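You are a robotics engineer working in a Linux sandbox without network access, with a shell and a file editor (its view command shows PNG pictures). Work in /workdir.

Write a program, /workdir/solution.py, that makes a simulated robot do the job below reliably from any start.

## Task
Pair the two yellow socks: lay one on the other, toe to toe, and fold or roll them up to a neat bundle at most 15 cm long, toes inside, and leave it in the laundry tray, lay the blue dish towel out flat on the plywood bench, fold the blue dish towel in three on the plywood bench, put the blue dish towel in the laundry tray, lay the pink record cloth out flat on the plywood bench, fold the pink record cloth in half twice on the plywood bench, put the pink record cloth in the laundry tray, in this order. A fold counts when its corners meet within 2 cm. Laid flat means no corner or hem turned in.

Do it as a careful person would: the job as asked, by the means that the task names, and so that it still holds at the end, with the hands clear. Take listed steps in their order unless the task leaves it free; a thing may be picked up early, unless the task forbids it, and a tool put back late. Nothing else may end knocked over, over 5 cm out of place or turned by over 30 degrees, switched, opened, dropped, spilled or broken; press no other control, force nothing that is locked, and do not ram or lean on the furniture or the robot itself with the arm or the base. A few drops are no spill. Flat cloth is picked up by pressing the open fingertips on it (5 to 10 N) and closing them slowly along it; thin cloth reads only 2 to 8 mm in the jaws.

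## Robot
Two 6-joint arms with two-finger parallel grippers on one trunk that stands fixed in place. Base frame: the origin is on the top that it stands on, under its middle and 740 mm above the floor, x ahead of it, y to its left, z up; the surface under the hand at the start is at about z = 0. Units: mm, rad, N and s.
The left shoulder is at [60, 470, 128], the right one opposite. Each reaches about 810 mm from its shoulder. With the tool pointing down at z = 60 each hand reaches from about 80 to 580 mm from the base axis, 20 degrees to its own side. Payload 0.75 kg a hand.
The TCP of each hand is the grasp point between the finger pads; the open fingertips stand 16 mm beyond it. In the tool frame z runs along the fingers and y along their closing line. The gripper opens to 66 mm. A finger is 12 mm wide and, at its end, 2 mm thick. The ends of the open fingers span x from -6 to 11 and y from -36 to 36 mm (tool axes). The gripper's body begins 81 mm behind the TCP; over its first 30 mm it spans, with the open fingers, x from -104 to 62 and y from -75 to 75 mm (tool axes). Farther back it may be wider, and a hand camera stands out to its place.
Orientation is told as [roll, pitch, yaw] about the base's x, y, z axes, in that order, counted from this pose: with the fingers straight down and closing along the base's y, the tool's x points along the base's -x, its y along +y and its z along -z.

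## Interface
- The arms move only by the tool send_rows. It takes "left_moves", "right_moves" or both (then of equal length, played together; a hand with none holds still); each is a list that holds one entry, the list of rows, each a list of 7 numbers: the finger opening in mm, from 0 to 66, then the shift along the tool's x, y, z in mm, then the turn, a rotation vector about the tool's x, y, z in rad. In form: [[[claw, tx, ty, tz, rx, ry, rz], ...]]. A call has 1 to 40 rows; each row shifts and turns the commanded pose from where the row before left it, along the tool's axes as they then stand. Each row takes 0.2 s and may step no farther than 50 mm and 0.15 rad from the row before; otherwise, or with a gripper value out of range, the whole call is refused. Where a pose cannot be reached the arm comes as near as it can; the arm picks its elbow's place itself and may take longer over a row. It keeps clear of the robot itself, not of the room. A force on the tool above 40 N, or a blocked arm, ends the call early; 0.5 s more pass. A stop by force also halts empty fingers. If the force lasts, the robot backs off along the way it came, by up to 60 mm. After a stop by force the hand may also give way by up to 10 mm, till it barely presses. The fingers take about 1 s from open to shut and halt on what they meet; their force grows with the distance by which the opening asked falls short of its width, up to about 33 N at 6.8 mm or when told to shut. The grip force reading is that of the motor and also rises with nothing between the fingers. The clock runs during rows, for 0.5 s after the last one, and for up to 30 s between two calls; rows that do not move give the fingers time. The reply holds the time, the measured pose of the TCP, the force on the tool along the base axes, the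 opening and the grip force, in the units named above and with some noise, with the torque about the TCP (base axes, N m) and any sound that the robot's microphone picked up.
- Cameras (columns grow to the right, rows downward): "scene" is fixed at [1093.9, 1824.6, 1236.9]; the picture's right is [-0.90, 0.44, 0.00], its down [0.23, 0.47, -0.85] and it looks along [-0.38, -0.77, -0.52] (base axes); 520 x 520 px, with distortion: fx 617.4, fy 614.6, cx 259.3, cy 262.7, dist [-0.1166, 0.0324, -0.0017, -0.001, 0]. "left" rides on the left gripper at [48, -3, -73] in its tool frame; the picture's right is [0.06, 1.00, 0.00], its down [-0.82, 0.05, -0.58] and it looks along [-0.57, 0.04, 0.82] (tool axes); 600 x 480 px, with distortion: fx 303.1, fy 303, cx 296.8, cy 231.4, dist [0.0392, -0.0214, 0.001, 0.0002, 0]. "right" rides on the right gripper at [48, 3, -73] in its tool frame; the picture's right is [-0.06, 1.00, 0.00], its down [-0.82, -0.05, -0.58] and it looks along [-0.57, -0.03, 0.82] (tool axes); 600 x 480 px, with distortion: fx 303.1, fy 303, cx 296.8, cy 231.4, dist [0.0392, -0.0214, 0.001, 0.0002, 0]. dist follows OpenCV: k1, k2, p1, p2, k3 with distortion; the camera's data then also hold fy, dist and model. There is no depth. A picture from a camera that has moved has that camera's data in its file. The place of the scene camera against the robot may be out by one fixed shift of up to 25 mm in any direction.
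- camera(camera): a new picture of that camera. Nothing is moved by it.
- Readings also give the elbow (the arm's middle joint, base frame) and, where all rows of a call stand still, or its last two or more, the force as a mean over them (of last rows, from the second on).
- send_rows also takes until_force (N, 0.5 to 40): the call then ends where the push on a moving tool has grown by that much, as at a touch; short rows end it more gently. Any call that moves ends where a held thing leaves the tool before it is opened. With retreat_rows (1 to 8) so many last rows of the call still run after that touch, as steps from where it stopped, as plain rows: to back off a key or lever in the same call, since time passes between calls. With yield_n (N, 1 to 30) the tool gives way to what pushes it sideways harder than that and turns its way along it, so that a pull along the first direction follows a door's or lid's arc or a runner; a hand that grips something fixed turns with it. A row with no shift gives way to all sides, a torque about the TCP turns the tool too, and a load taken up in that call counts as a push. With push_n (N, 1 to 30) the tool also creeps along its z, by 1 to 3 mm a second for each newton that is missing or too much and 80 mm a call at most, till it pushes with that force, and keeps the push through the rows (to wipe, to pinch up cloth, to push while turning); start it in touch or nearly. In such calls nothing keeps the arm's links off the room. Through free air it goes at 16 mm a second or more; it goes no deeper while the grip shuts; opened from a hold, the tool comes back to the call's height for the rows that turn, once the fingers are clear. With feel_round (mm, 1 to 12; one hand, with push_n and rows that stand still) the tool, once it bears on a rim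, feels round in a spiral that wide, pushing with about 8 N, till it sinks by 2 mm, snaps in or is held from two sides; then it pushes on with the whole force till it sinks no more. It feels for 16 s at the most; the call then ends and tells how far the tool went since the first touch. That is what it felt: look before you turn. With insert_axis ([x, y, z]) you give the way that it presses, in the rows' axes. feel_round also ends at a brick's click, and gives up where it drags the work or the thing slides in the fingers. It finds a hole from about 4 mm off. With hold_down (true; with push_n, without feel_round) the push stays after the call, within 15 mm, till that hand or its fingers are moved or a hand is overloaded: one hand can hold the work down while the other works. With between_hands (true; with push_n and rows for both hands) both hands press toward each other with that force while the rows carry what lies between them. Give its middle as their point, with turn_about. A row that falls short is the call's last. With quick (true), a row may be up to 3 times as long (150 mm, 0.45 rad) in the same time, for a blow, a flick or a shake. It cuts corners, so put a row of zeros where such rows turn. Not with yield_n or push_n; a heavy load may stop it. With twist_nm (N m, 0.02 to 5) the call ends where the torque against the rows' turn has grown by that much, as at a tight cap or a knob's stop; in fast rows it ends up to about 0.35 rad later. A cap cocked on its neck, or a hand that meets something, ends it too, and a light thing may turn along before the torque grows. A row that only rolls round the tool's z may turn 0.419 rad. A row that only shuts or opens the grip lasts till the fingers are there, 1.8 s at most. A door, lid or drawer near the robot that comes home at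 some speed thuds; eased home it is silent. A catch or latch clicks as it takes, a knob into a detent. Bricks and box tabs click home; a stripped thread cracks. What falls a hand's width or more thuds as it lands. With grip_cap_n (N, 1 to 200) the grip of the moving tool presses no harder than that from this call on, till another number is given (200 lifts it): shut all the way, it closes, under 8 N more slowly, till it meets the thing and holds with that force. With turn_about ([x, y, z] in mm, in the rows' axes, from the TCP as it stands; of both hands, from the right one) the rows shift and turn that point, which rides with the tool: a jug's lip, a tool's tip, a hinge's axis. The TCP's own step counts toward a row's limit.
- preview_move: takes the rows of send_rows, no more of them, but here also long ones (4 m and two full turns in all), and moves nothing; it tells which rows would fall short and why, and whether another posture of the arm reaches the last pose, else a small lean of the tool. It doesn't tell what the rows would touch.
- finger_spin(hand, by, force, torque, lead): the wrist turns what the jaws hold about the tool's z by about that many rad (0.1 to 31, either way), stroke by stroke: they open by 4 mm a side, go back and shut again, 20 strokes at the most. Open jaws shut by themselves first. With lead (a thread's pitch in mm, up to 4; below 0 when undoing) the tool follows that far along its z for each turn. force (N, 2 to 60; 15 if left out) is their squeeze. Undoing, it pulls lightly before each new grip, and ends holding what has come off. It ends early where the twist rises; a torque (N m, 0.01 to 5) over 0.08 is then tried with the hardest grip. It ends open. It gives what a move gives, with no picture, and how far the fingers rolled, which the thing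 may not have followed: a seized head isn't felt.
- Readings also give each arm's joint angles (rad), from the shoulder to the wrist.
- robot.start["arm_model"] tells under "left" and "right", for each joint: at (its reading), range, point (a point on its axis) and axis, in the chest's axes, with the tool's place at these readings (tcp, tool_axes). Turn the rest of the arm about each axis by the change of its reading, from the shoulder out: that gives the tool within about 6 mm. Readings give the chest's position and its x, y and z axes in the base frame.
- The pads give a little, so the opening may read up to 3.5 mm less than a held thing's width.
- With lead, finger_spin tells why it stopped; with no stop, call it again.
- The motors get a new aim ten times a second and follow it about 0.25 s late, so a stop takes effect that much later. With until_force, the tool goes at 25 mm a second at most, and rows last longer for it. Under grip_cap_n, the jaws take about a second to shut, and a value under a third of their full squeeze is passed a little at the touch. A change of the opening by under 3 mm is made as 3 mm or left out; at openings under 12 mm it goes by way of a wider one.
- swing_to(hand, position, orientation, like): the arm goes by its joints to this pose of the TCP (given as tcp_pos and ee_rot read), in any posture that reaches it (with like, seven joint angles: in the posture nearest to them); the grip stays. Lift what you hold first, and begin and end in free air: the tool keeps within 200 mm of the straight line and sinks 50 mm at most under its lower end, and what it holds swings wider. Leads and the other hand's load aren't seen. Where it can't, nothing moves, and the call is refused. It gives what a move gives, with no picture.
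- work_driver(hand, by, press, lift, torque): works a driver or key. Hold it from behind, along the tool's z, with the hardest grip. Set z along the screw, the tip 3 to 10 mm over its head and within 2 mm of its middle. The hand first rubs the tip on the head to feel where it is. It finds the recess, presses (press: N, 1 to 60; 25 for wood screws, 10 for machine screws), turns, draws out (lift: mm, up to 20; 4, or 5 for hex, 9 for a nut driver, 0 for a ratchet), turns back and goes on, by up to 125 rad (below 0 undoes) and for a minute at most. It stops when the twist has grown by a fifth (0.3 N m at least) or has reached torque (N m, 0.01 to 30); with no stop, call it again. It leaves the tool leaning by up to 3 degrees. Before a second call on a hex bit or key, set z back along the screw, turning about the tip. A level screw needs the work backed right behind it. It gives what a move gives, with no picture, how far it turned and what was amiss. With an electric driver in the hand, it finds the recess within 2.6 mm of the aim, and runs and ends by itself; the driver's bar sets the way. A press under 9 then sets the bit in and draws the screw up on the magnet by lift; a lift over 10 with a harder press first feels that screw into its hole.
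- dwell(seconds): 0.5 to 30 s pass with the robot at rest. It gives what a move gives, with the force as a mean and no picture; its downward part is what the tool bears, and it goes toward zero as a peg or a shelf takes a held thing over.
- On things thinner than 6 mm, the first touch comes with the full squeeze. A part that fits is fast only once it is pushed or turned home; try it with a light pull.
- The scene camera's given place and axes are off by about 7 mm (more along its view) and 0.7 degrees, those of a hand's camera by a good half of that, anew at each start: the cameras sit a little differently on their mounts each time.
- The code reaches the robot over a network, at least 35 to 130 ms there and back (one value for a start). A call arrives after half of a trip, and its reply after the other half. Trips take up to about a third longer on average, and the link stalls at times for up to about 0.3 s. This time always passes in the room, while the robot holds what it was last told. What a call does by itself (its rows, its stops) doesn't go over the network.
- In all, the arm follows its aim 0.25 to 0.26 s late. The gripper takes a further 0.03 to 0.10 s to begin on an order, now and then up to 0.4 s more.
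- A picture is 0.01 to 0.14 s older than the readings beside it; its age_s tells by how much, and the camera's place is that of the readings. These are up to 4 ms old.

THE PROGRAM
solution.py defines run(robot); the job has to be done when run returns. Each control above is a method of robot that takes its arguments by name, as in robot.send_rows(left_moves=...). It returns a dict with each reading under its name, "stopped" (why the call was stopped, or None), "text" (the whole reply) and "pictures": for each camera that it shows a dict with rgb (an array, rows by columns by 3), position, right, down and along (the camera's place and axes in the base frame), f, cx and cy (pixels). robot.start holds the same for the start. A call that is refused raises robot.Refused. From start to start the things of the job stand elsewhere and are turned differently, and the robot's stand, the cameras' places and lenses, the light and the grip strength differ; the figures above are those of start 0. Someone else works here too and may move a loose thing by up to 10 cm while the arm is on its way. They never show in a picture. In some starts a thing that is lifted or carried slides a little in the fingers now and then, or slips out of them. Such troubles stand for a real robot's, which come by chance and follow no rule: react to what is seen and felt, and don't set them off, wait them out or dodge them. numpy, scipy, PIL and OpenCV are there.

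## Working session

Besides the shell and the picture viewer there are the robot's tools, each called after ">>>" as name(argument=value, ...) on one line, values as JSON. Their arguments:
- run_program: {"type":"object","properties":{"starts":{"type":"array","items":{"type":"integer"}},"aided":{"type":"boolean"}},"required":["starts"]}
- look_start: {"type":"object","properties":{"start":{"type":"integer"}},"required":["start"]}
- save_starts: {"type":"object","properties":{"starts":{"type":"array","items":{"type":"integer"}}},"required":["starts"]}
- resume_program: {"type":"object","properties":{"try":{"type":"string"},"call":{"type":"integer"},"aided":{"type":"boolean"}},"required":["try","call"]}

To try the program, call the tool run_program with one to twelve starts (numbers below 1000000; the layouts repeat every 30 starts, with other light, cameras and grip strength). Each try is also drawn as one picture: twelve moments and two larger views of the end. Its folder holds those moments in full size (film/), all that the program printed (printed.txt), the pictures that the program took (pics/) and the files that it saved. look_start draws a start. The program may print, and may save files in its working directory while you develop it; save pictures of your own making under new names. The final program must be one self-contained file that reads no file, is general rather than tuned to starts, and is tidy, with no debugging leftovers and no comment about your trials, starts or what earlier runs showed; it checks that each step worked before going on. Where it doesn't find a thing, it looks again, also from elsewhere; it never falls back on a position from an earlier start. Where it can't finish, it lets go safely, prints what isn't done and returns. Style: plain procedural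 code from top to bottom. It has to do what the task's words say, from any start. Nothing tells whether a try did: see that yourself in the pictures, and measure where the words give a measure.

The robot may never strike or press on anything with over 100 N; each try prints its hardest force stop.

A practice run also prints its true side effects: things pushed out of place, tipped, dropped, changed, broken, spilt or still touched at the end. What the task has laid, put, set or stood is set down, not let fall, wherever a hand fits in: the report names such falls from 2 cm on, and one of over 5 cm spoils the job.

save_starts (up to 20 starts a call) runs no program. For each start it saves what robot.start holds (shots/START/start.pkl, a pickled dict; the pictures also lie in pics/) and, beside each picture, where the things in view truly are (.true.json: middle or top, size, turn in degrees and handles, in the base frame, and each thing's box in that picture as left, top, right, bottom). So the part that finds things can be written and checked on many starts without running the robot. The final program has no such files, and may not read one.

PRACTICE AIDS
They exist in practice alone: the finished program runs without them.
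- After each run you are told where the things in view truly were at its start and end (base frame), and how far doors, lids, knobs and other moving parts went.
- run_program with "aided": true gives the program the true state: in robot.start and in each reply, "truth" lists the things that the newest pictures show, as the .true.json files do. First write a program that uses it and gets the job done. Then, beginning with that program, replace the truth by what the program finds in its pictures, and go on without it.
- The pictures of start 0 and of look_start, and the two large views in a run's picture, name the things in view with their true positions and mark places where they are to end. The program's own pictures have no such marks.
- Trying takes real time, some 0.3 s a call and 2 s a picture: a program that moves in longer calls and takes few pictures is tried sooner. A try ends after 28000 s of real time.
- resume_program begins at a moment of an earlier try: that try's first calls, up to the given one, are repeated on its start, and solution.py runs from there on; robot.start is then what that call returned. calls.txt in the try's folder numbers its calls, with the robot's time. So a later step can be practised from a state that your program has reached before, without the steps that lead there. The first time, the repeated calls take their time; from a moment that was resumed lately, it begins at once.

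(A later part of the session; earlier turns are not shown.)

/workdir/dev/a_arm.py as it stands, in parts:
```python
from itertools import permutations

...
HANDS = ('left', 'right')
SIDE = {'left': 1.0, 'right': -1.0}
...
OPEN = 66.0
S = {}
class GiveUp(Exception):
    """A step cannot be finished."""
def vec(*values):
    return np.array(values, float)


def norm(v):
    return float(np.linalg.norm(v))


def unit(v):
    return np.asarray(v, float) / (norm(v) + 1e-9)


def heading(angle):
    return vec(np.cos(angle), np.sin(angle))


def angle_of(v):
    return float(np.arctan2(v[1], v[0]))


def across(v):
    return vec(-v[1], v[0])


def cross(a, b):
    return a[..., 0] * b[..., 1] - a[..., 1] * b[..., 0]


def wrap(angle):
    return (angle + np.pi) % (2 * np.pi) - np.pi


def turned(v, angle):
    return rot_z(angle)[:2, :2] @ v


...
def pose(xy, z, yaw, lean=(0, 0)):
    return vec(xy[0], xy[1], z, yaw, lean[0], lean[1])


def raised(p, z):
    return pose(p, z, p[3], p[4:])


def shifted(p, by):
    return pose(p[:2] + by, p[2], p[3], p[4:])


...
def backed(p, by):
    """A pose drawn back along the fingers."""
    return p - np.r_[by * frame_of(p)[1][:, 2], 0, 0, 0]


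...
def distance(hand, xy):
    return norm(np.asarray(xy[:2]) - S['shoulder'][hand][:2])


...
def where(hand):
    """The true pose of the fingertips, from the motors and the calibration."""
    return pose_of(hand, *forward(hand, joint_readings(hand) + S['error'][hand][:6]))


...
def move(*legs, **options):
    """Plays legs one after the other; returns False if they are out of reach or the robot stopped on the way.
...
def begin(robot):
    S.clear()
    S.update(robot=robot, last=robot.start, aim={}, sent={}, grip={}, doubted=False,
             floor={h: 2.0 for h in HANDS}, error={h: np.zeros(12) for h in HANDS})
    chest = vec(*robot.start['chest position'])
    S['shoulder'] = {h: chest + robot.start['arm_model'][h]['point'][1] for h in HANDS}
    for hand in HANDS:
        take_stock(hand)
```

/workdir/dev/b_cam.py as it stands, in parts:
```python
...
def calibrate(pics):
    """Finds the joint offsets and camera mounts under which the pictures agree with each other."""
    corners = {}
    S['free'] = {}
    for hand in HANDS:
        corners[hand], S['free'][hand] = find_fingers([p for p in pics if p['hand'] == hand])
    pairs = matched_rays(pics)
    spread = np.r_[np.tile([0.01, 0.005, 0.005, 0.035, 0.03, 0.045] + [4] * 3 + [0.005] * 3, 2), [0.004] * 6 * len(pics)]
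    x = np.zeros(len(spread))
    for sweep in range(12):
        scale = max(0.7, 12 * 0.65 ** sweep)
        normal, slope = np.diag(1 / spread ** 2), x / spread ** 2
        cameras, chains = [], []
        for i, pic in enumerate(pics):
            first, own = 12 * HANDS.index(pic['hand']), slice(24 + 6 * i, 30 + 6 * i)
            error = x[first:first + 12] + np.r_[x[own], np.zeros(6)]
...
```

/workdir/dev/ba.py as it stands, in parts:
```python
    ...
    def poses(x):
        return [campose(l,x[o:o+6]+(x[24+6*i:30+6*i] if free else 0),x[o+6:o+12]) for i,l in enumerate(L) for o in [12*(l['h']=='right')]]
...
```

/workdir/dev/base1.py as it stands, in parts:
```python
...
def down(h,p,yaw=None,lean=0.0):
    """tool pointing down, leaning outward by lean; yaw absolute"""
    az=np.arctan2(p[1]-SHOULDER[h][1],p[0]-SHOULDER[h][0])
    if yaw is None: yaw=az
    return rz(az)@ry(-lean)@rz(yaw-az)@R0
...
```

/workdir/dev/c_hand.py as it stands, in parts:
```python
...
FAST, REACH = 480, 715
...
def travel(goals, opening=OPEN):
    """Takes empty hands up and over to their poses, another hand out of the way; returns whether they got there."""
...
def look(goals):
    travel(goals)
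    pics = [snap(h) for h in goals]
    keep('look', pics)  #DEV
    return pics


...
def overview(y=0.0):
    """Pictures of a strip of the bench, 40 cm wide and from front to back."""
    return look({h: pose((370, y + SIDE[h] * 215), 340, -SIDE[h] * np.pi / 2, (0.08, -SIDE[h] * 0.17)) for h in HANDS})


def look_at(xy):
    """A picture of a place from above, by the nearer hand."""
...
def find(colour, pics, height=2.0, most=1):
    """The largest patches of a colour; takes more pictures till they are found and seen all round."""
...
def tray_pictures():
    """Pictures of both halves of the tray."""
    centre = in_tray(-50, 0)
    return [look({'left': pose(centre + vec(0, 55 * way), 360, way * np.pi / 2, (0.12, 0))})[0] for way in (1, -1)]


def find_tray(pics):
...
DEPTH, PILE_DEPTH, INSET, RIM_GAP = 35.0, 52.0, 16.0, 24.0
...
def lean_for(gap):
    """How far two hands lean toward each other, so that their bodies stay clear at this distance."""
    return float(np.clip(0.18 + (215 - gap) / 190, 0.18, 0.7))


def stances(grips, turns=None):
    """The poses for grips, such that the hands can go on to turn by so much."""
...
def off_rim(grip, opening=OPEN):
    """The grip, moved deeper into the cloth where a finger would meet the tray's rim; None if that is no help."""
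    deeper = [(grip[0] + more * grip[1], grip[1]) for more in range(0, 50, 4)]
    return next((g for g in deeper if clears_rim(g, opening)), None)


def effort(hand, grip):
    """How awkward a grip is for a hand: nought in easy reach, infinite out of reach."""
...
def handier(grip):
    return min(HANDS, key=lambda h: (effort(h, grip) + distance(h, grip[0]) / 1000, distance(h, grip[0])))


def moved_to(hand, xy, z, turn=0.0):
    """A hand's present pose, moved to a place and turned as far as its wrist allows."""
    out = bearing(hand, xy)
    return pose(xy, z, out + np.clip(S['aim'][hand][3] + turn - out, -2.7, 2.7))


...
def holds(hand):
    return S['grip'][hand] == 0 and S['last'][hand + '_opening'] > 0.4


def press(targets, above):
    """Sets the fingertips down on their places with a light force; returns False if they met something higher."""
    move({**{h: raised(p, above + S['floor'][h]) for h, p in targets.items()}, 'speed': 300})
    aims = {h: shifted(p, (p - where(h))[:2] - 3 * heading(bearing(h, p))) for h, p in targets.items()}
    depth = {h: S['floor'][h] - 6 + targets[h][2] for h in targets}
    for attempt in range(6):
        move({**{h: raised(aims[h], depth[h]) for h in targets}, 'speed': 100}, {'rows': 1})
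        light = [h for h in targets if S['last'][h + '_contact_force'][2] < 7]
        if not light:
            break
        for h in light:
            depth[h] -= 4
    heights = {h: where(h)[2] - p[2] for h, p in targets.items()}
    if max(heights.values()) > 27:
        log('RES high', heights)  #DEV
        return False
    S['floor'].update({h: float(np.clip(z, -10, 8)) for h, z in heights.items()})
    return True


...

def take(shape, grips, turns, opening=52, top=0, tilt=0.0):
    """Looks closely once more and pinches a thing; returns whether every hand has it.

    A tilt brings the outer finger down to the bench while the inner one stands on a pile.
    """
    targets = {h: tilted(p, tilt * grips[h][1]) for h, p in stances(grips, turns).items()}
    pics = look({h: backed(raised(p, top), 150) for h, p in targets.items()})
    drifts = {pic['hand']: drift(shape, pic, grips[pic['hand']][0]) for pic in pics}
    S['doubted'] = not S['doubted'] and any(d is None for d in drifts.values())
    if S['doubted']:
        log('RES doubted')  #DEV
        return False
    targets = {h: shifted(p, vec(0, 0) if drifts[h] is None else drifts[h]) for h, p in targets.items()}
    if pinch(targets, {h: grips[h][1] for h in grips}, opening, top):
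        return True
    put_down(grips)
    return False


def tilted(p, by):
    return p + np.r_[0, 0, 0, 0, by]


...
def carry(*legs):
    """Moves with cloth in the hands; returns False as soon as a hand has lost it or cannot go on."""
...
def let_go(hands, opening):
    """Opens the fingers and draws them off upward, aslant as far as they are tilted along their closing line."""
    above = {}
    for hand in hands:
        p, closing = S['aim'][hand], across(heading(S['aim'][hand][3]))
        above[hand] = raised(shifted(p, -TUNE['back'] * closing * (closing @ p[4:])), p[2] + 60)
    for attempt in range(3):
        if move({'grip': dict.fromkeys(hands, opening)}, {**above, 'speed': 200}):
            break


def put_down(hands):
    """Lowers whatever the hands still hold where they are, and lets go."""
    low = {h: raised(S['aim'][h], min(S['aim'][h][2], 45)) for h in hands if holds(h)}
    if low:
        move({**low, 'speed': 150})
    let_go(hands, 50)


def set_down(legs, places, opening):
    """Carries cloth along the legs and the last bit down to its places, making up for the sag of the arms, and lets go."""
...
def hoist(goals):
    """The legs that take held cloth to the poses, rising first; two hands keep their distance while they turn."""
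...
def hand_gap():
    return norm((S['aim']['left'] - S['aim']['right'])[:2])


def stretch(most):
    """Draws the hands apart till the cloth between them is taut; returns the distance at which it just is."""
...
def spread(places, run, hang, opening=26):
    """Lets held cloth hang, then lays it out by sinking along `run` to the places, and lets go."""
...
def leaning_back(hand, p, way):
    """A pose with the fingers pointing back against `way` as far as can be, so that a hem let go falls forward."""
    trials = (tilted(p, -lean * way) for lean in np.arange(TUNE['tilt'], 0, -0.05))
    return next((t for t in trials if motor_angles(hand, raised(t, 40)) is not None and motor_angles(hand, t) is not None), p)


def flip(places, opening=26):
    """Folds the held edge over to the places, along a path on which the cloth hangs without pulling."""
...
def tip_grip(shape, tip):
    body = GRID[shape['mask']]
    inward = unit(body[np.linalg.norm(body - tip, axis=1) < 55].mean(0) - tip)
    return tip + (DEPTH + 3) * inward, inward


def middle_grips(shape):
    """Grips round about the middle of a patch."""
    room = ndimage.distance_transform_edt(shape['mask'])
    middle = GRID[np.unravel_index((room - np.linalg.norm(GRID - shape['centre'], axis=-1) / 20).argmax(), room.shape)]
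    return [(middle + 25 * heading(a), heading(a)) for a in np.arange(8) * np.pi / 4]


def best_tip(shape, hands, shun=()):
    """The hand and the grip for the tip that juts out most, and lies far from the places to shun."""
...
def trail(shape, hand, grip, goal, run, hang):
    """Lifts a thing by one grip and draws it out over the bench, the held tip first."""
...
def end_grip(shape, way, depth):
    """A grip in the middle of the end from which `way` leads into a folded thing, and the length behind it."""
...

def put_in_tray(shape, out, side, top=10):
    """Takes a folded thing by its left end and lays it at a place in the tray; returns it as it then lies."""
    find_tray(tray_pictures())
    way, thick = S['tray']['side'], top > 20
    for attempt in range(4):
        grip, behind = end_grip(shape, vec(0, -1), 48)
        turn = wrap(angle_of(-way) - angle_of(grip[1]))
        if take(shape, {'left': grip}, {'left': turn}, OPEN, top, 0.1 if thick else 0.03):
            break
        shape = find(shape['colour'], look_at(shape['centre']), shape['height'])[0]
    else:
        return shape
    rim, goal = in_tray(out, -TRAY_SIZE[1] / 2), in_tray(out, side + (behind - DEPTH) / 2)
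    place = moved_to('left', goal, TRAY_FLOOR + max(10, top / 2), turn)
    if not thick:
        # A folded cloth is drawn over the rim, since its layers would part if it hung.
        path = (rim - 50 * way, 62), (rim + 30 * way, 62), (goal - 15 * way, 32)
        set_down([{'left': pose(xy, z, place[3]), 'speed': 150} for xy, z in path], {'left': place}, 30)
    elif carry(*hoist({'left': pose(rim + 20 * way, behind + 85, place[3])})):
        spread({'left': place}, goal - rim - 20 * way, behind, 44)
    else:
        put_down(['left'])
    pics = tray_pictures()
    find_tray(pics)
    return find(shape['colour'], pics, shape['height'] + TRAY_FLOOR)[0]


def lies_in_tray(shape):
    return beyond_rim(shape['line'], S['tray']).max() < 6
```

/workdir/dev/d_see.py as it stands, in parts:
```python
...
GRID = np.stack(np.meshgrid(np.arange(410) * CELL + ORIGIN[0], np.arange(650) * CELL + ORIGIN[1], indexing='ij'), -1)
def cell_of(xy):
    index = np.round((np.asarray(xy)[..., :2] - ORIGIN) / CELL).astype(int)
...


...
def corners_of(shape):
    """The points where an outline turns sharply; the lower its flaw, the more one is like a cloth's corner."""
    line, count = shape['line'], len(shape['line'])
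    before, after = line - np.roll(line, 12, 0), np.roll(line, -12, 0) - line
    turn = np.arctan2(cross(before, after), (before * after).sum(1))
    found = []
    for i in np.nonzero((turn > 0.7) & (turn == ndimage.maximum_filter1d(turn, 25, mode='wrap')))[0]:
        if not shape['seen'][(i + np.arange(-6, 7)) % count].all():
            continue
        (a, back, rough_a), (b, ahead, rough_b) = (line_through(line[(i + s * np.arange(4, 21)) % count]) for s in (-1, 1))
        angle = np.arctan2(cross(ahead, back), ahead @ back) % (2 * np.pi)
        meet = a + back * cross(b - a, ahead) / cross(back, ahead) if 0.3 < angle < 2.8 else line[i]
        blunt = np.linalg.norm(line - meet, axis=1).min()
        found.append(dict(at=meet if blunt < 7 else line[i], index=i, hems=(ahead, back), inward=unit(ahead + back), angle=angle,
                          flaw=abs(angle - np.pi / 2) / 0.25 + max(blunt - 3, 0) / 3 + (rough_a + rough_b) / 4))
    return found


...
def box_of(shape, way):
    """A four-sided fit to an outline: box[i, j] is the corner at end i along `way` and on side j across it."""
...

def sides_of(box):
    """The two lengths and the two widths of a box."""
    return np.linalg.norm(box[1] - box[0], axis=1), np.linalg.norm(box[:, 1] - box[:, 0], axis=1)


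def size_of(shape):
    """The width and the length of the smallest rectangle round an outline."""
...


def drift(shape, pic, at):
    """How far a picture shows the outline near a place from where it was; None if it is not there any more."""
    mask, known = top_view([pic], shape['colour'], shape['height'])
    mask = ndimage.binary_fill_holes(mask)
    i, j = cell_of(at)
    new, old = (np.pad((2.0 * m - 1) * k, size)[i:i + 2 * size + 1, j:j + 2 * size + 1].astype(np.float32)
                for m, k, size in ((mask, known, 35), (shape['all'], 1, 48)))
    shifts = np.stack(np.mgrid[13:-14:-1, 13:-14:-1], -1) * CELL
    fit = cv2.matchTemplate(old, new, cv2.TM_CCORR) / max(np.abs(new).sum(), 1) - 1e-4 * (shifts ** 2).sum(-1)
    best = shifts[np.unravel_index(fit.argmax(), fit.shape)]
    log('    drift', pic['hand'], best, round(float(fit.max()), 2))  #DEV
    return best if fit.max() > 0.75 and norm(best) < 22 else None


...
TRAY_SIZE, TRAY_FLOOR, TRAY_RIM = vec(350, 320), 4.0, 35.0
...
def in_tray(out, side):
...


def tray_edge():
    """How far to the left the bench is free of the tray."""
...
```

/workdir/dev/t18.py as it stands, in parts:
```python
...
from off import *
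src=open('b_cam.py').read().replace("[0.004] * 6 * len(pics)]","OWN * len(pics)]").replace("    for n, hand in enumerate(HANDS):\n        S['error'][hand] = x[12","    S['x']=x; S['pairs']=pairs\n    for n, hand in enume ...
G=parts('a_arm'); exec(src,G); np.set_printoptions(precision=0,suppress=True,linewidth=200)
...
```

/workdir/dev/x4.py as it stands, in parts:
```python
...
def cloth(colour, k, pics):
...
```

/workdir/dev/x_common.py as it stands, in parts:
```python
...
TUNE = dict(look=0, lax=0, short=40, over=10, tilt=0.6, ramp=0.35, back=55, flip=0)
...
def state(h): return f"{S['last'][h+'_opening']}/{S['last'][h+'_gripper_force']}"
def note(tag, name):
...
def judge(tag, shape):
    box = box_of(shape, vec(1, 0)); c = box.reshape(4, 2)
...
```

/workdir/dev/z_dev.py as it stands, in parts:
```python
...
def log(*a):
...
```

```bash
cd /workdir/dev; python - <<'EOF'
import re
def sub(f, a, b, n=1):
    s=open(f).read(); assert s.count(a)>=1, (f,a); open(f,'w').write(s.replace(a,b) if n==0 else s.replace(a,b,n))
def func(f, name, new):
    s=open(f).read(); m=re.search(r'^def %s\(.*?(?=^\n\n|\Z)'%name, s, re.S|re.M); assert m,(f,name)
    open(f,'w').write(s[:m.start()]+new.strip('\n')+'\n'+s[m.end():])
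sub('b_cam.py','[0.01, 0.005, 0.005, 0.035, 0.03, 0.045]','[0.03, 0.005, 0.005, 0.04, 0.035, 0.05]')
sub('b_cam.py','[0.004] * 6 * len(pics)','[0.0015] * 6 * len(pics)')
sub('a_arm.py',"floor={h: 2.0 for h in HANDS}, error","floor=dict.fromkeys(HANDS, 2.0), roll=dict.fromkeys(HANDS, 0.0), error")
sub('d_see.py',"""        if not shape['seen'][(i + np.arange(-6, 7)) % count].all():
            continue
""","")
sub('d_see.py',"((mask, known, 35), (shape['all'], 1, 48))","((mask, known, 40), (shape['all'], 1, 53))")
sub('d_see.py','def sides_of(box):','''def boxed(shape, box):
    """A patch whose outline is taken to be just its box."""
    corners = box.reshape(4, 2)[[0, 2, 3, 1]]
    return dict(shape, all=np.all([cross(b - a, GRID - a) > 0 for a, b in zip(corners, np.roll(corners, -1, 0))], 0))


def dent(shape, at):
    """How far a patch falls short of a place."""
    return 0.0 if shape['mask'][cell_of(at)] else np.linalg.norm(shape['line'] - at, axis=1).min()


def sides_of(box):''')

sub('c_hand.py','def press(targets, above):','def press(targets, above, force=7):')
sub('c_hand.py',"S['last'][h + '_contact_force'][2] < 7]","S['last'][h + '_contact_force'][2] < force]")
func('c_hand.py','pinch','''
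def levelled(hand, p):
    """A pose, tilted along its closing line by what the hand has been found to need for both fingertips to touch."""
    return tilted(p, S['roll'][hand] * across(heading(p[3])))


def sweep_up(targets, ways, opening, top, force):
    """Sets one finger of each hand on its target and sweeps the cloth up against it with the other, along `ways`."""
    starts = {h: shifted(p, -opening / 2 * ways[h]) for h, p in targets.items()}
    above = {h: raised(p, top + 60) for h, p in starts.items()}
    if not (move({**above, 'grip': dict.fromkeys(targets, opening), 'speed': FAST}) and press(starts, top + 16, force)):
        return False
    info = {h: f"err={(where(h) - starts[h])[:2].round(0)} z={where(h)[2]:.0f} F={S['last'][h + '_contact_force'][2]}" for h in targets}  #DEV
    shut = {h: shifted(S['aim'][h], opening / 2 * ways[h]) for h in targets}
    lifted = {h: raised(p, p[2] + S['floor'][h] + 30) for h, p in targets.items()}
    closed = dict.fromkeys(targets, 0)
    if not move({**shut, 'grip': closed, 'rows': 6}, {'rows': 2}, {**lifted, 'speed': 60}, {'rows': 1}):
        move({'grip': closed}, {**lifted, 'speed': 60})
    log('RES pinch', opening, force, {h: info[h] + f" -> {state(h)} off={(where(h) - targets[h])[:2].round(0)} lean={targets[h][4:]} roll={S['roll'][h]:.3f}" for h in targets})  #DEV
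    return True


def pinch(shape, targets, inward, opening, top):
    """Pinches a thing at the targets. A hand that comes up empty tries again: tilted, harder and a little farther in."""
    closing = {h: across(heading(p[3])) for h, p in targets.items()}
    sense = {h: np.sign(closing[h] @ inward[h]) for h in targets}
    empty = list(targets)
    for tilt, inset, force in ((0.0, 0, 7), (0.04, 6, 10), (-0.035, 10, 10)):
        trials = {}
        for hand in empty:
            p, along = levelled(hand, targets[hand]), heading(targets[hand][3])
            p = shifted(p, inset * along * np.sign(along @ (shape['centre'] - p[:2])))
            trials[hand] = tilted(p, tilt * sense[hand] * closing[hand])
        if not sweep_up(trials, {h: sense[h] * closing[h] for h in empty}, opening, top, force):
            break
        for hand in filter(holds, empty):
            S['roll'][hand] = float(np.clip(S['roll'][hand] + 0.5 * tilt * sense[hand] * (top == 0), -0.05, 0.05))
        empty = [h for h in targets if not holds(h)]
        if not empty:
            return True
    return False


def sight(shape, poses, grips):
    """By hand, how far a close look along the fingers shows a thing's outline from where it was; None if it has moved."""
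    pics = look({h: backed(p, 150) for h, p in poses.items()})
    drifts = {pic['hand']: drift(shape, pic, grips[pic['hand']][0]) for pic in pics}
    S['doubted'] = not S['doubted'] and any(d is None for d in drifts.values())
    if S['doubted']: log('RES doubted')  #DEV
    return None if S['doubted'] else {h: vec(0, 0) if d is None else d for h, d in drifts.items()}
''')
func('c_hand.py','take','''
def take(shape, grips, turns, opening=52, top=0, tilt=0.0):
    """Looks closely once more and pinches a thing; returns what the look showed if every hand has it, else None.

    A tilt brings the outer finger down to the bench while the inner one stands on a pile.
    """
    targets = {h: tilted(p, tilt * grips[h][1]) for h, p in stances(grips, turns).items()}
    drifts = sight(shape, {h: raised(p, top) for h, p in targets.items()}, grips)
    if drifts:
        targets = {h: shifted(p, drifts[h]) for h, p in targets.items()}
        if pinch(shape, targets, {h: grips[h][1] for h in grips}, opening, top):
            return drifts
        put_down(grips)
    return None
''')
func('c_hand.py','stroke','''
def stroke(grips, top=0, passes=1):
    """Pins cloth with one finger and opens the other outward over it, which lays a curled hem or corner down."""
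    grips = {h: off_rim(grip) for h, grip in grips.items() if off_rim(grip) and distance(h, grip[0]) < REACH}
    pins = {h: levelled(h, p) for h, p in stances(grips).items()}
    probe('before', grips, top)  #DEV
    for ramp in (RNG.choice([0, 0.15, 0.35]), 0)[:passes] if grips else ():
        starts = {h: tilted(p, -(0.03 + ramp) * grips[h][1]) for h, p in pins.items()}
        if not (travel({h: raised(p, top + 60) for h, p in starts.items()}, 4) and press(starts, top + 22)):
            return
        legs = []
        for share in np.arange(1, 8) / 7:
            half, tilt = (OPEN - 4) / 2 * share, 0.03 + ramp * (1 - share)
            leg = {h: tilted(shifted(S['aim'][h], -half * grips[h][1]), ramp * share * grips[h][1]) for h in pins}
            legs.append({**{h: raised(p, p[2] + half * tilt) for h, p in leg.items()}, 'grip': dict.fromkeys(pins, 4 + 2 * half)})
        move(*legs, {'rows': 1}, {**{h: raised(legs[-1][h], top + 60) for h in pins}, 'speed': 150})
        probe(f'ramp{ramp}', grips, top)  #DEV
''')
sub('c_hand.py',"-TUNE['back'] * closing","-55 * closing")
sub('c_hand.py',"np.arange(TUNE['tilt'], 0, -0.05)","np.arange(0.6, 0, -0.05)")
func('c_hand.py','put_in_tray','''
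def put_in_tray(shape, inward, out, side, top=10):
    """Takes a folded thing by the end from which `inward` leads into it and lays it in the tray; returns it anew."""
    find_tray(tray_pictures())
    way, thick = S['tray']['side'], top > 20
    for attempt in range(4):
        grip, behind = end_grip(shape, inward, 48)
        turn = wrap(2 * (angle_of(way) - angle_of(grip[1]))) / 2
        if abs(inward[0]) > 0.7: turn = wrap(angle_of(-way) - angle_of(grip[1]))  #DEV
        if take(shape, {'left': grip}, {'left': turn}, OPEN, top, 0.1 if thick else 0.03):
            break
        shape = find(shape['colour'], look_at(shape['centre']), shape['height'])[0]
    else:
        return shape
    rim, goal = in_tray(out, -TRAY_SIZE[1] / 2), in_tray(out, side + (behind - DEPTH) / 2)
    place = moved_to('left', goal, TRAY_FLOOR + max(10, top / 2), turn)
    if not thick:
        # A folded cloth is drawn over the rim, since its layers would part if it hung.
        path = (rim - 60 * way, 90), (rim + 35 * way, 90), (goal - 15 * way, 36)
        set_down([{'left': pose(xy, z, place[3]), 'speed': 150} for xy, z in path], {'left': place}, 30)
    elif carry(*hoist({'left': pose(rim + 20 * way, behind + 95, place[3])})):
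        spread({'left': place}, goal - rim - 20 * way, behind, 44)
    else:
        put_down(['left'])
    pics = tray_pictures()
    find_tray(pics)
    return find(shape['colour'], pics, shape['height'] + TRAY_FLOOR)[0]
''')
EOF
cat > e_cloth.py <<'EOF'


# ---------------------------------------------------------------- laying a cloth out flat

# A fold is its turn against the first fold, the share of the length at which the corners land, and the size it leaves.
TOWEL = dict(name='blue dish towel', colour='blue', width=277.0, length=402.0, lane=10.0, place=(-80, 0),
             folds=[(1, 0.665, (268, 280)), (-1, 0.99, (137, 282))])
RECORD_CLOTH = dict(name='pink record cloth', colour='pink', width=259.0, length=259.0, lane=60.0, place=(85, -52),
                    folds=[(1, 1.0, (130, 264)), (0, 1.01, (130, 134))])
TRAILS = {'right': (vec(190, 140), vec(0.6, -0.8)), 'left': (vec(450, 200), vec(-0.55, -0.83))}
PARKING = vec(295, -435)
NEARLY_FLAT = 0.85


def share_of(cloth, shape):
    return shape['area'] / (cloth['width'] * cloth['length'])


def hem_grips(shape, box):
    """Grips on the hem at which a box begins, as near to its two corners as the cloth lies under the finger."""
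    grips = []
    for j in (0, 1):
        along, inward = unit(box[0, 1 - j] - box[0, j]), unit(box[1, j] - box[0, j])
        places = [box[0, j] + inset * along + DEPTH * inward for inset in INSET + np.arange(0, 61, 5)]
        grips.append((next((at for at in places if shape['mask'][cell_of(at - 10 * along)]), places[-1]), inward))
    return grips


def corner_grips(shape, corner, inward):
    """Two ways to pinch a corner, each with its cost: square to the hem that is to be held, or along its own axis."""
    at = corner['at'] + 23 * corner['inward'] + (26 - 10 * corner['inward'] @ inward) * inward
    return (0.0, (at, inward)), (0.6 * abs(corner['inward'] @ inward) + 0.1, tip_grip(shape, corner['at']))


def holds_on(cloth, shape):
    """The ways to hold a cloth in two places, each with its cost: best are two sound corners of a short hem."""
    width, length, line = cloth['width'], cloth['length'], shape['line']
    options = []
    if share_of(cloth, shape) > NEARLY_FLAT:
        for way in (vec(1, 0), vec(0, 1), vec(0, -1), vec(-1, 0)):
            box = box_of(shape, way)
            dents = sum(min(dent(shape, at), 30) for at in box[0])
            options.append((dents / 6 - 6 + 7 * (sides_of(box)[1].mean() > width + 50), hem_grips(shape, box)))
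        return options
    for a, b in permutations([c for c in corners_of(shape) if c['angle'] < 2.15], 2):
        arc = np.roll(line, -a['index'], 0)[:(b['index'] - a['index']) % len(line)]
        span, along = norm(b['at'] - a['at']), unit(b['at'] - a['at'])
        if len(arc) > len(line) / 2 or span < 175:
            continue
        bulge = cross(arc - a['at'], along)
        lines = (0, width), (1, length), (2.5, np.hypot(width, length))
        cost = min([cost + abs(full - span) / 60 for cost, full in lines if span < full + 14], default=9)
        cost += min(bulge.max(), 120) / 40 + max(-bulge.min() - 20, 0) / 10 + sum(max(c['angle'] - 1.75, 0) / 0.2 for c in (a, b))
        for (more_a, grip_a), (more_b, grip_b) in product(*(corner_grips(shape, c, across(along)) for c in (a, b))):
            options.append((cost + more_a + more_b, [grip_a, grip_b]))
    return options


def best_hold(cloth, shape, shun):
    """The most promising two-handed hold, with the turn that brings the hands abreast; None if none is any good."""
    best, least = None, 7.0
    again = 0, 0.3, 1 if share_of(cloth, shape) > NEARLY_FLAT else 3
    for cost, pair in sorted(holds_on(cloth, shape), key=lambda option: option[0]):
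        cost += again[sum(any(norm(at - p) < 70 for p in shun) for at, inward in pair)]
        for left, right in (pair, pair[::-1]):
            span = left[0] - right[0]
            turn = wrap(np.pi / 2 - angle_of(span))
            room = norm(span) - 90 * max(abs(inward @ unit(span)) for at, inward in pair)
            if cost < least and abs(turn) < 1.85 and room > 140:
                total = cost + 0.4 * abs(turn) + effort('left', left) + effort('right', right)
                if total < least:
                    best, least = ({'left': left, 'right': right}, turn), total
    log('RES hold', round(least, 1), best)  #DEV
    return best


def lay(cloth, shape, grips, turn):
    """Lifts a cloth with both hands, pulls it taut and lays it out, held hem first; returns where it was let go.

    A hem is laid down on its other face: so the crease of the pinch curls it up and does not tuck it under.
    """
    def abreast(x, z):
        # A cloth that is held by its long side goes to the right, where both hands will reach its short hem.
        y = min(cloth['lane'] if gap < width + 10 else -100, tray_edge() - 60 - gap / 2)
        return {h: pose((x, y + SIDE[h] * gap / 2), z, yaws[h], (0, -SIDE[h] * lean_for(gap))) for h in HANDS}

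    if not take(shape, grips, dict.fromkeys(grips, turn)):
        return [at for at, inward in grips.values()]
    width, length, gap = cloth['width'], cloth['length'], hand_gap()
    yaws = {h: np.clip(S['aim'][h][3] + turn + SIDE[h], -2.1, 2.1) - SIDE[h] for h in HANDS}
    inward = {h: turned(grips[h][1], turn) for h in HANDS}
    slack = min((full - 2 * INSET - gap for full in (width, length)), key=abs)
    if abs(slack) < 25:
        gap += max(slack, 0) / 2
    elif carry(*hoist(abreast(270, 300))):
        gap = stretch(np.hypot(width, length) - 60)
    hang = (length if gap < width + 10 else width) - DEPTH
    run = min(hang + (35 if abs(gap + 2 * INSET - width) < 20 else 110), 390)
    way = vec(-1 if (inward['left'] + inward['right'])[0] < -0.5 and gap < length else 1, 0)
    places = {h: leaning_back(h, p, way) for h, p in abreast(155 + run if way[0] > 0 else 200, 7).items()}
    log('RES lay', 'away' if way[0] > 0 else 'toward', round(gap), run, [p[4:] for p in places.values()])  #DEV
    if not spread(places, run * way, hang):
        return []
    inward = {h: vec(-way[0] * abs(v[0]), v[1]) for h, v in inward.items()}
    stroke({h: (p[:2] + PIN * inward[h], inward[h]) for h, p in places.items()}, 0, 2 if abs(slack) < 25 else 1)
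    return [p[:2] for p in places.values()]


def flaws_of(cloth, shape, slack):
    """Where a cloth that lies nearly flat falls short of its full outline: by how much, and a grip to stroke from."""
    box = box_of(shape, vec(1, 0))
    sizes = np.array(sides_of(box))
    full = vec(cloth['length'], cloth['width'])[::1 if sizes[0].mean() > sizes[1].mean() else -1]
    axes = unit((box[1] - box[0]).sum(0)), unit((box[:, 1] - box[:, 0]).sum(0))
    flaws = []
    for u, v in np.ndindex(5, 5):
        inward = vec((u == 0) - (u == 4), (v == 0) - (v == 4))
        if inward.any():
            along, beside = vec(4 - u, u) / 4, vec(4 - v, v) / 4
            at, way = beside @ (along @ box.swapaxes(0, 1)), unit(inward @ axes)
            short = (np.abs(inward) * (np.maximum(full - 8, sizes.max(1) - 4) - [beside @ sizes[0], along @ sizes[1]])).max()
            flaws.append((max(dent(shape, at) + 1, short), at + max(52, 2 * dent(shape, at) + 18) * way, way))
    worst = []
    for size, at, way in sorted(flaws, key=lambda flaw: -flaw[0]):
        if size > 11 + slack and all(norm(at - grip[0]) > 100 for _, grip in worst):
            worst.append((size, (at, way)))
    log('RES flat?', sizes.round(0).tolist(), round(max(f[0] for f in flaws), 1), [g[1][0].round(0).tolist() for g in worst])  #DEV
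    return worst


def flatten(cloth, shape):
    """Lifts, lays and strokes a cloth again and again, till it lies flat with its length away from the robot.

    Returns it, and whether the hem that was held last is the near one (1) or the far one (-1).
    """
    shun, widest, in_vain, slack, stroked = [], 0.0, 0, 0.0, False
    for attempt in range(32):
        share = share_of(cloth, shape)
        note(f"flatten {attempt} share {share:.2f}", cloth['colour'])  #DEV
        if share > NEARLY_FLAT:
            box, flaws = box_of(shape, vec(1, 0)), flaws_of(cloth, shape, slack)
            handy = (sides_of(box)[0].mean() > cloth['length'] - 50 and unit(box[1, 0] - box[0, 0])[0] > 0.92
                     and abs(shape['centre'][1] - cloth['lane']) < 70 and 125 < box[..., 0].min() and box[..., 0].max() < 630)
            if handy and not flaws:
                return shape, -1 if shun and shun[0][0] > shape['centre'][0] else 1
            if handy and flaws[0][0] < 45 and not stroked:
                for size, grip in flaws[:4]:
                    stroke({handier(grip): grip})
                shape, stroked = find(cloth['colour'], overview(shape['centre'][1]))[0], True
                slack += 1
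                continue
        in_vain, widest = (0 if share > min(widest + 0.04, NEARLY_FLAT) else in_vain + 1), max(widest, share)
        hold = best_hold(cloth, shape, shun) if in_vain < 3 and share > 0.38 else None
        if hold:
            shun = lay(cloth, shape, *hold)
        else:
            hand, grip = best_tip(shape, ('right', 'left'), shun)
            start, way = TRAILS[hand]
            hang = np.hypot(cloth['width'], cloth['length']) - DEPTH - 20
            run = way * min(hang + 110, 540 if hand == 'right' else 420)
            shun, widest = [start + run if trail(shape, hand, grip, start + run, run, hang) else grip[0]], 0.0
        shape, stroked = find(cloth['colour'], overview(cloth['lane'] - 30 if hold else -110))[0], False
    raise GiveUp('the %s does not lie flat' % cloth['name'])


# ---------------------------------------------------------------- folding a cloth and putting it away

def end_holds(shape, box, end, depth):
    """By hand, a grip at one end of a box: both hands at the corners of a wide end, else the left in its middle."""
    box = box if end == 0 else box[::-1]
    if sides_of(box)[1].mean() > 200:
        return dict(zip(HANDS, sorted(hem_grips(shape, box), key=lambda grip: -grip[0][1])))
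    inward = unit((box[1] - box[0]).sum(0))
    return {'left': (box[0].mean(0) + depth * inward, inward)}


def fold(shape, way, share):
    """Folds one end of a cloth along `way`, so that its corners land at that share of its length; returns it anew.

    Each hand first sights the other end itself, so that the errors of its arm drop out.
    """
    depth, opening, tilt = (DEPTH, 52, 0.0) if way[0] else (PILE_DEPTH, OPEN, 0.035)
    for attempt in range(4):
        box = box_of(shape, way)
        grips, ends = (end_holds(shape, box, end, depth) for end in (0, 1))
        sides = (box[1] - box[0])[np.argsort(-box[0, :, 1])]
        spans = dict(zip(HANDS, sides)) if len(grips) == 2 else {'left': sides.mean(0)}
        there = sight(boxed(shape, box), stances(ends, dict.fromkeys(ends, 0.0)), ends)
        here = there and take(boxed(shape, box), grips, dict.fromkeys(grips, 0.0), opening, 0, tilt)
        note(f"fold {way} {box.reshape(4, 2).round(0).tolist()} here {here} there {there}", shape['colour'])  #DEV
        if here:
            places = {h: raised(shifted(S['aim'][h], share * (spans[h] + there[h] - here[h]) - 2 * depth * grips[h][1]), 10)
                      for h in grips}
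            if flip({h: leaning_back(h, p, grips[h][1]) for h, p in places.items()}):
                stroke({h: (p[:2] - PIN * grips[h][1], -grips[h][1]) for h, p in places.items()}, 0, 2)
            return find(shape['colour'], overview(shape['centre'][1]), 5.0)[0]
        shape = find(shape['colour'], overview(shape['centre'][1]), shape['height'])[0]
    return shape


def has_size(shape, size):
    """Whether a folded cloth has the size and the square outline that it has when its corners meet."""
    miss = size_of(shape) - np.sort(size)
    judge(f"size {size_of(shape)} fill {shape['area'] / size_of(shape).prod():.2f}", shape)  #DEV
    return -24 < miss.min() and miss.max() < 28 and shape['area'] > 0.8 * size_of(shape).prod()


def fold_away(cloth, pics):
    """Lays a cloth out flat, folds it and puts it in the tray; begins anew where a step comes out badly."""
    shape = find(cloth['colour'], pics, 8.0)[0]
    for attempt in range(4):
        shape, held = flatten(cloth, shape)
        if cloth is TOWEL: k = RNG.choice([1, -1]); held *= k; log('RES order', k)  #DEV
        for sense, share, size in cloth['folds']:
            shape = fold(shape, vec(held * sense, 0) if sense else vec(0, -1), share)
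            if not has_size(shape, size):
                break
        else:
            shape = put_in_tray(shape, vec(0, -1), *cloth['place'])
            if has_size(shape, size) and lies_in_tray(shape):
                return
    raise GiveUp('the %s does not stay folded' % cloth['name'])


def park(cloth, pics):
    """Moves a heap to the far right, out of the way of the other things."""
    for attempt in range(4):
        shape = find(cloth['colour'], pics, 12.0)[0]
        if shape['line'][:, 1].max() < -285:
            break
        grip = min(middle_grips(shape), key=lambda g: effort('right', g) + abs(g[1][0]))
        if take(shape, {'right': grip}, {'right': 0.0}, 60, top=50):
            place = moved_to('right', PARKING, 30)
            set_down(hoist({'right': raised(place, 230)}) + [{'right': raised(place, 50)}], {'right': place}, 60)
        pics = look_at(PARKING) + look_at(shape['centre'])
EOF
sed -i 's/^from itertools import permutations/from itertools import permutations, product/' a_arm.py
sed -i 's/^DEPTH, PILE_DEPTH, INSET, RIM_GAP = .*/DEPTH, PILE_DEPTH, INSET, PIN, RIM_GAP = 35.0, 52.0, 16.0, 26.0, 24.0/' c_hand.py
python t14.py blue 0.38 0.85; cp ../pics/v.png ../pics/v1.png; python t14.py pink 0.38 0.85
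```

```text
60 DSDSSDSSSSLDDLLSDSLLSDLSLSSDDDDDDSSSSDSDSSDSSSSSSSDSSSSSSSLS {'L': 8, 'D': 17, 'S': 35}
49 LLDxLLSDLLLSLLLLLLLLSLDxSLDLSLLSSSDDDxSLSLLSDSSSL {'S': 14, 'D': 8, 'L': 24, 'x': 3}
```

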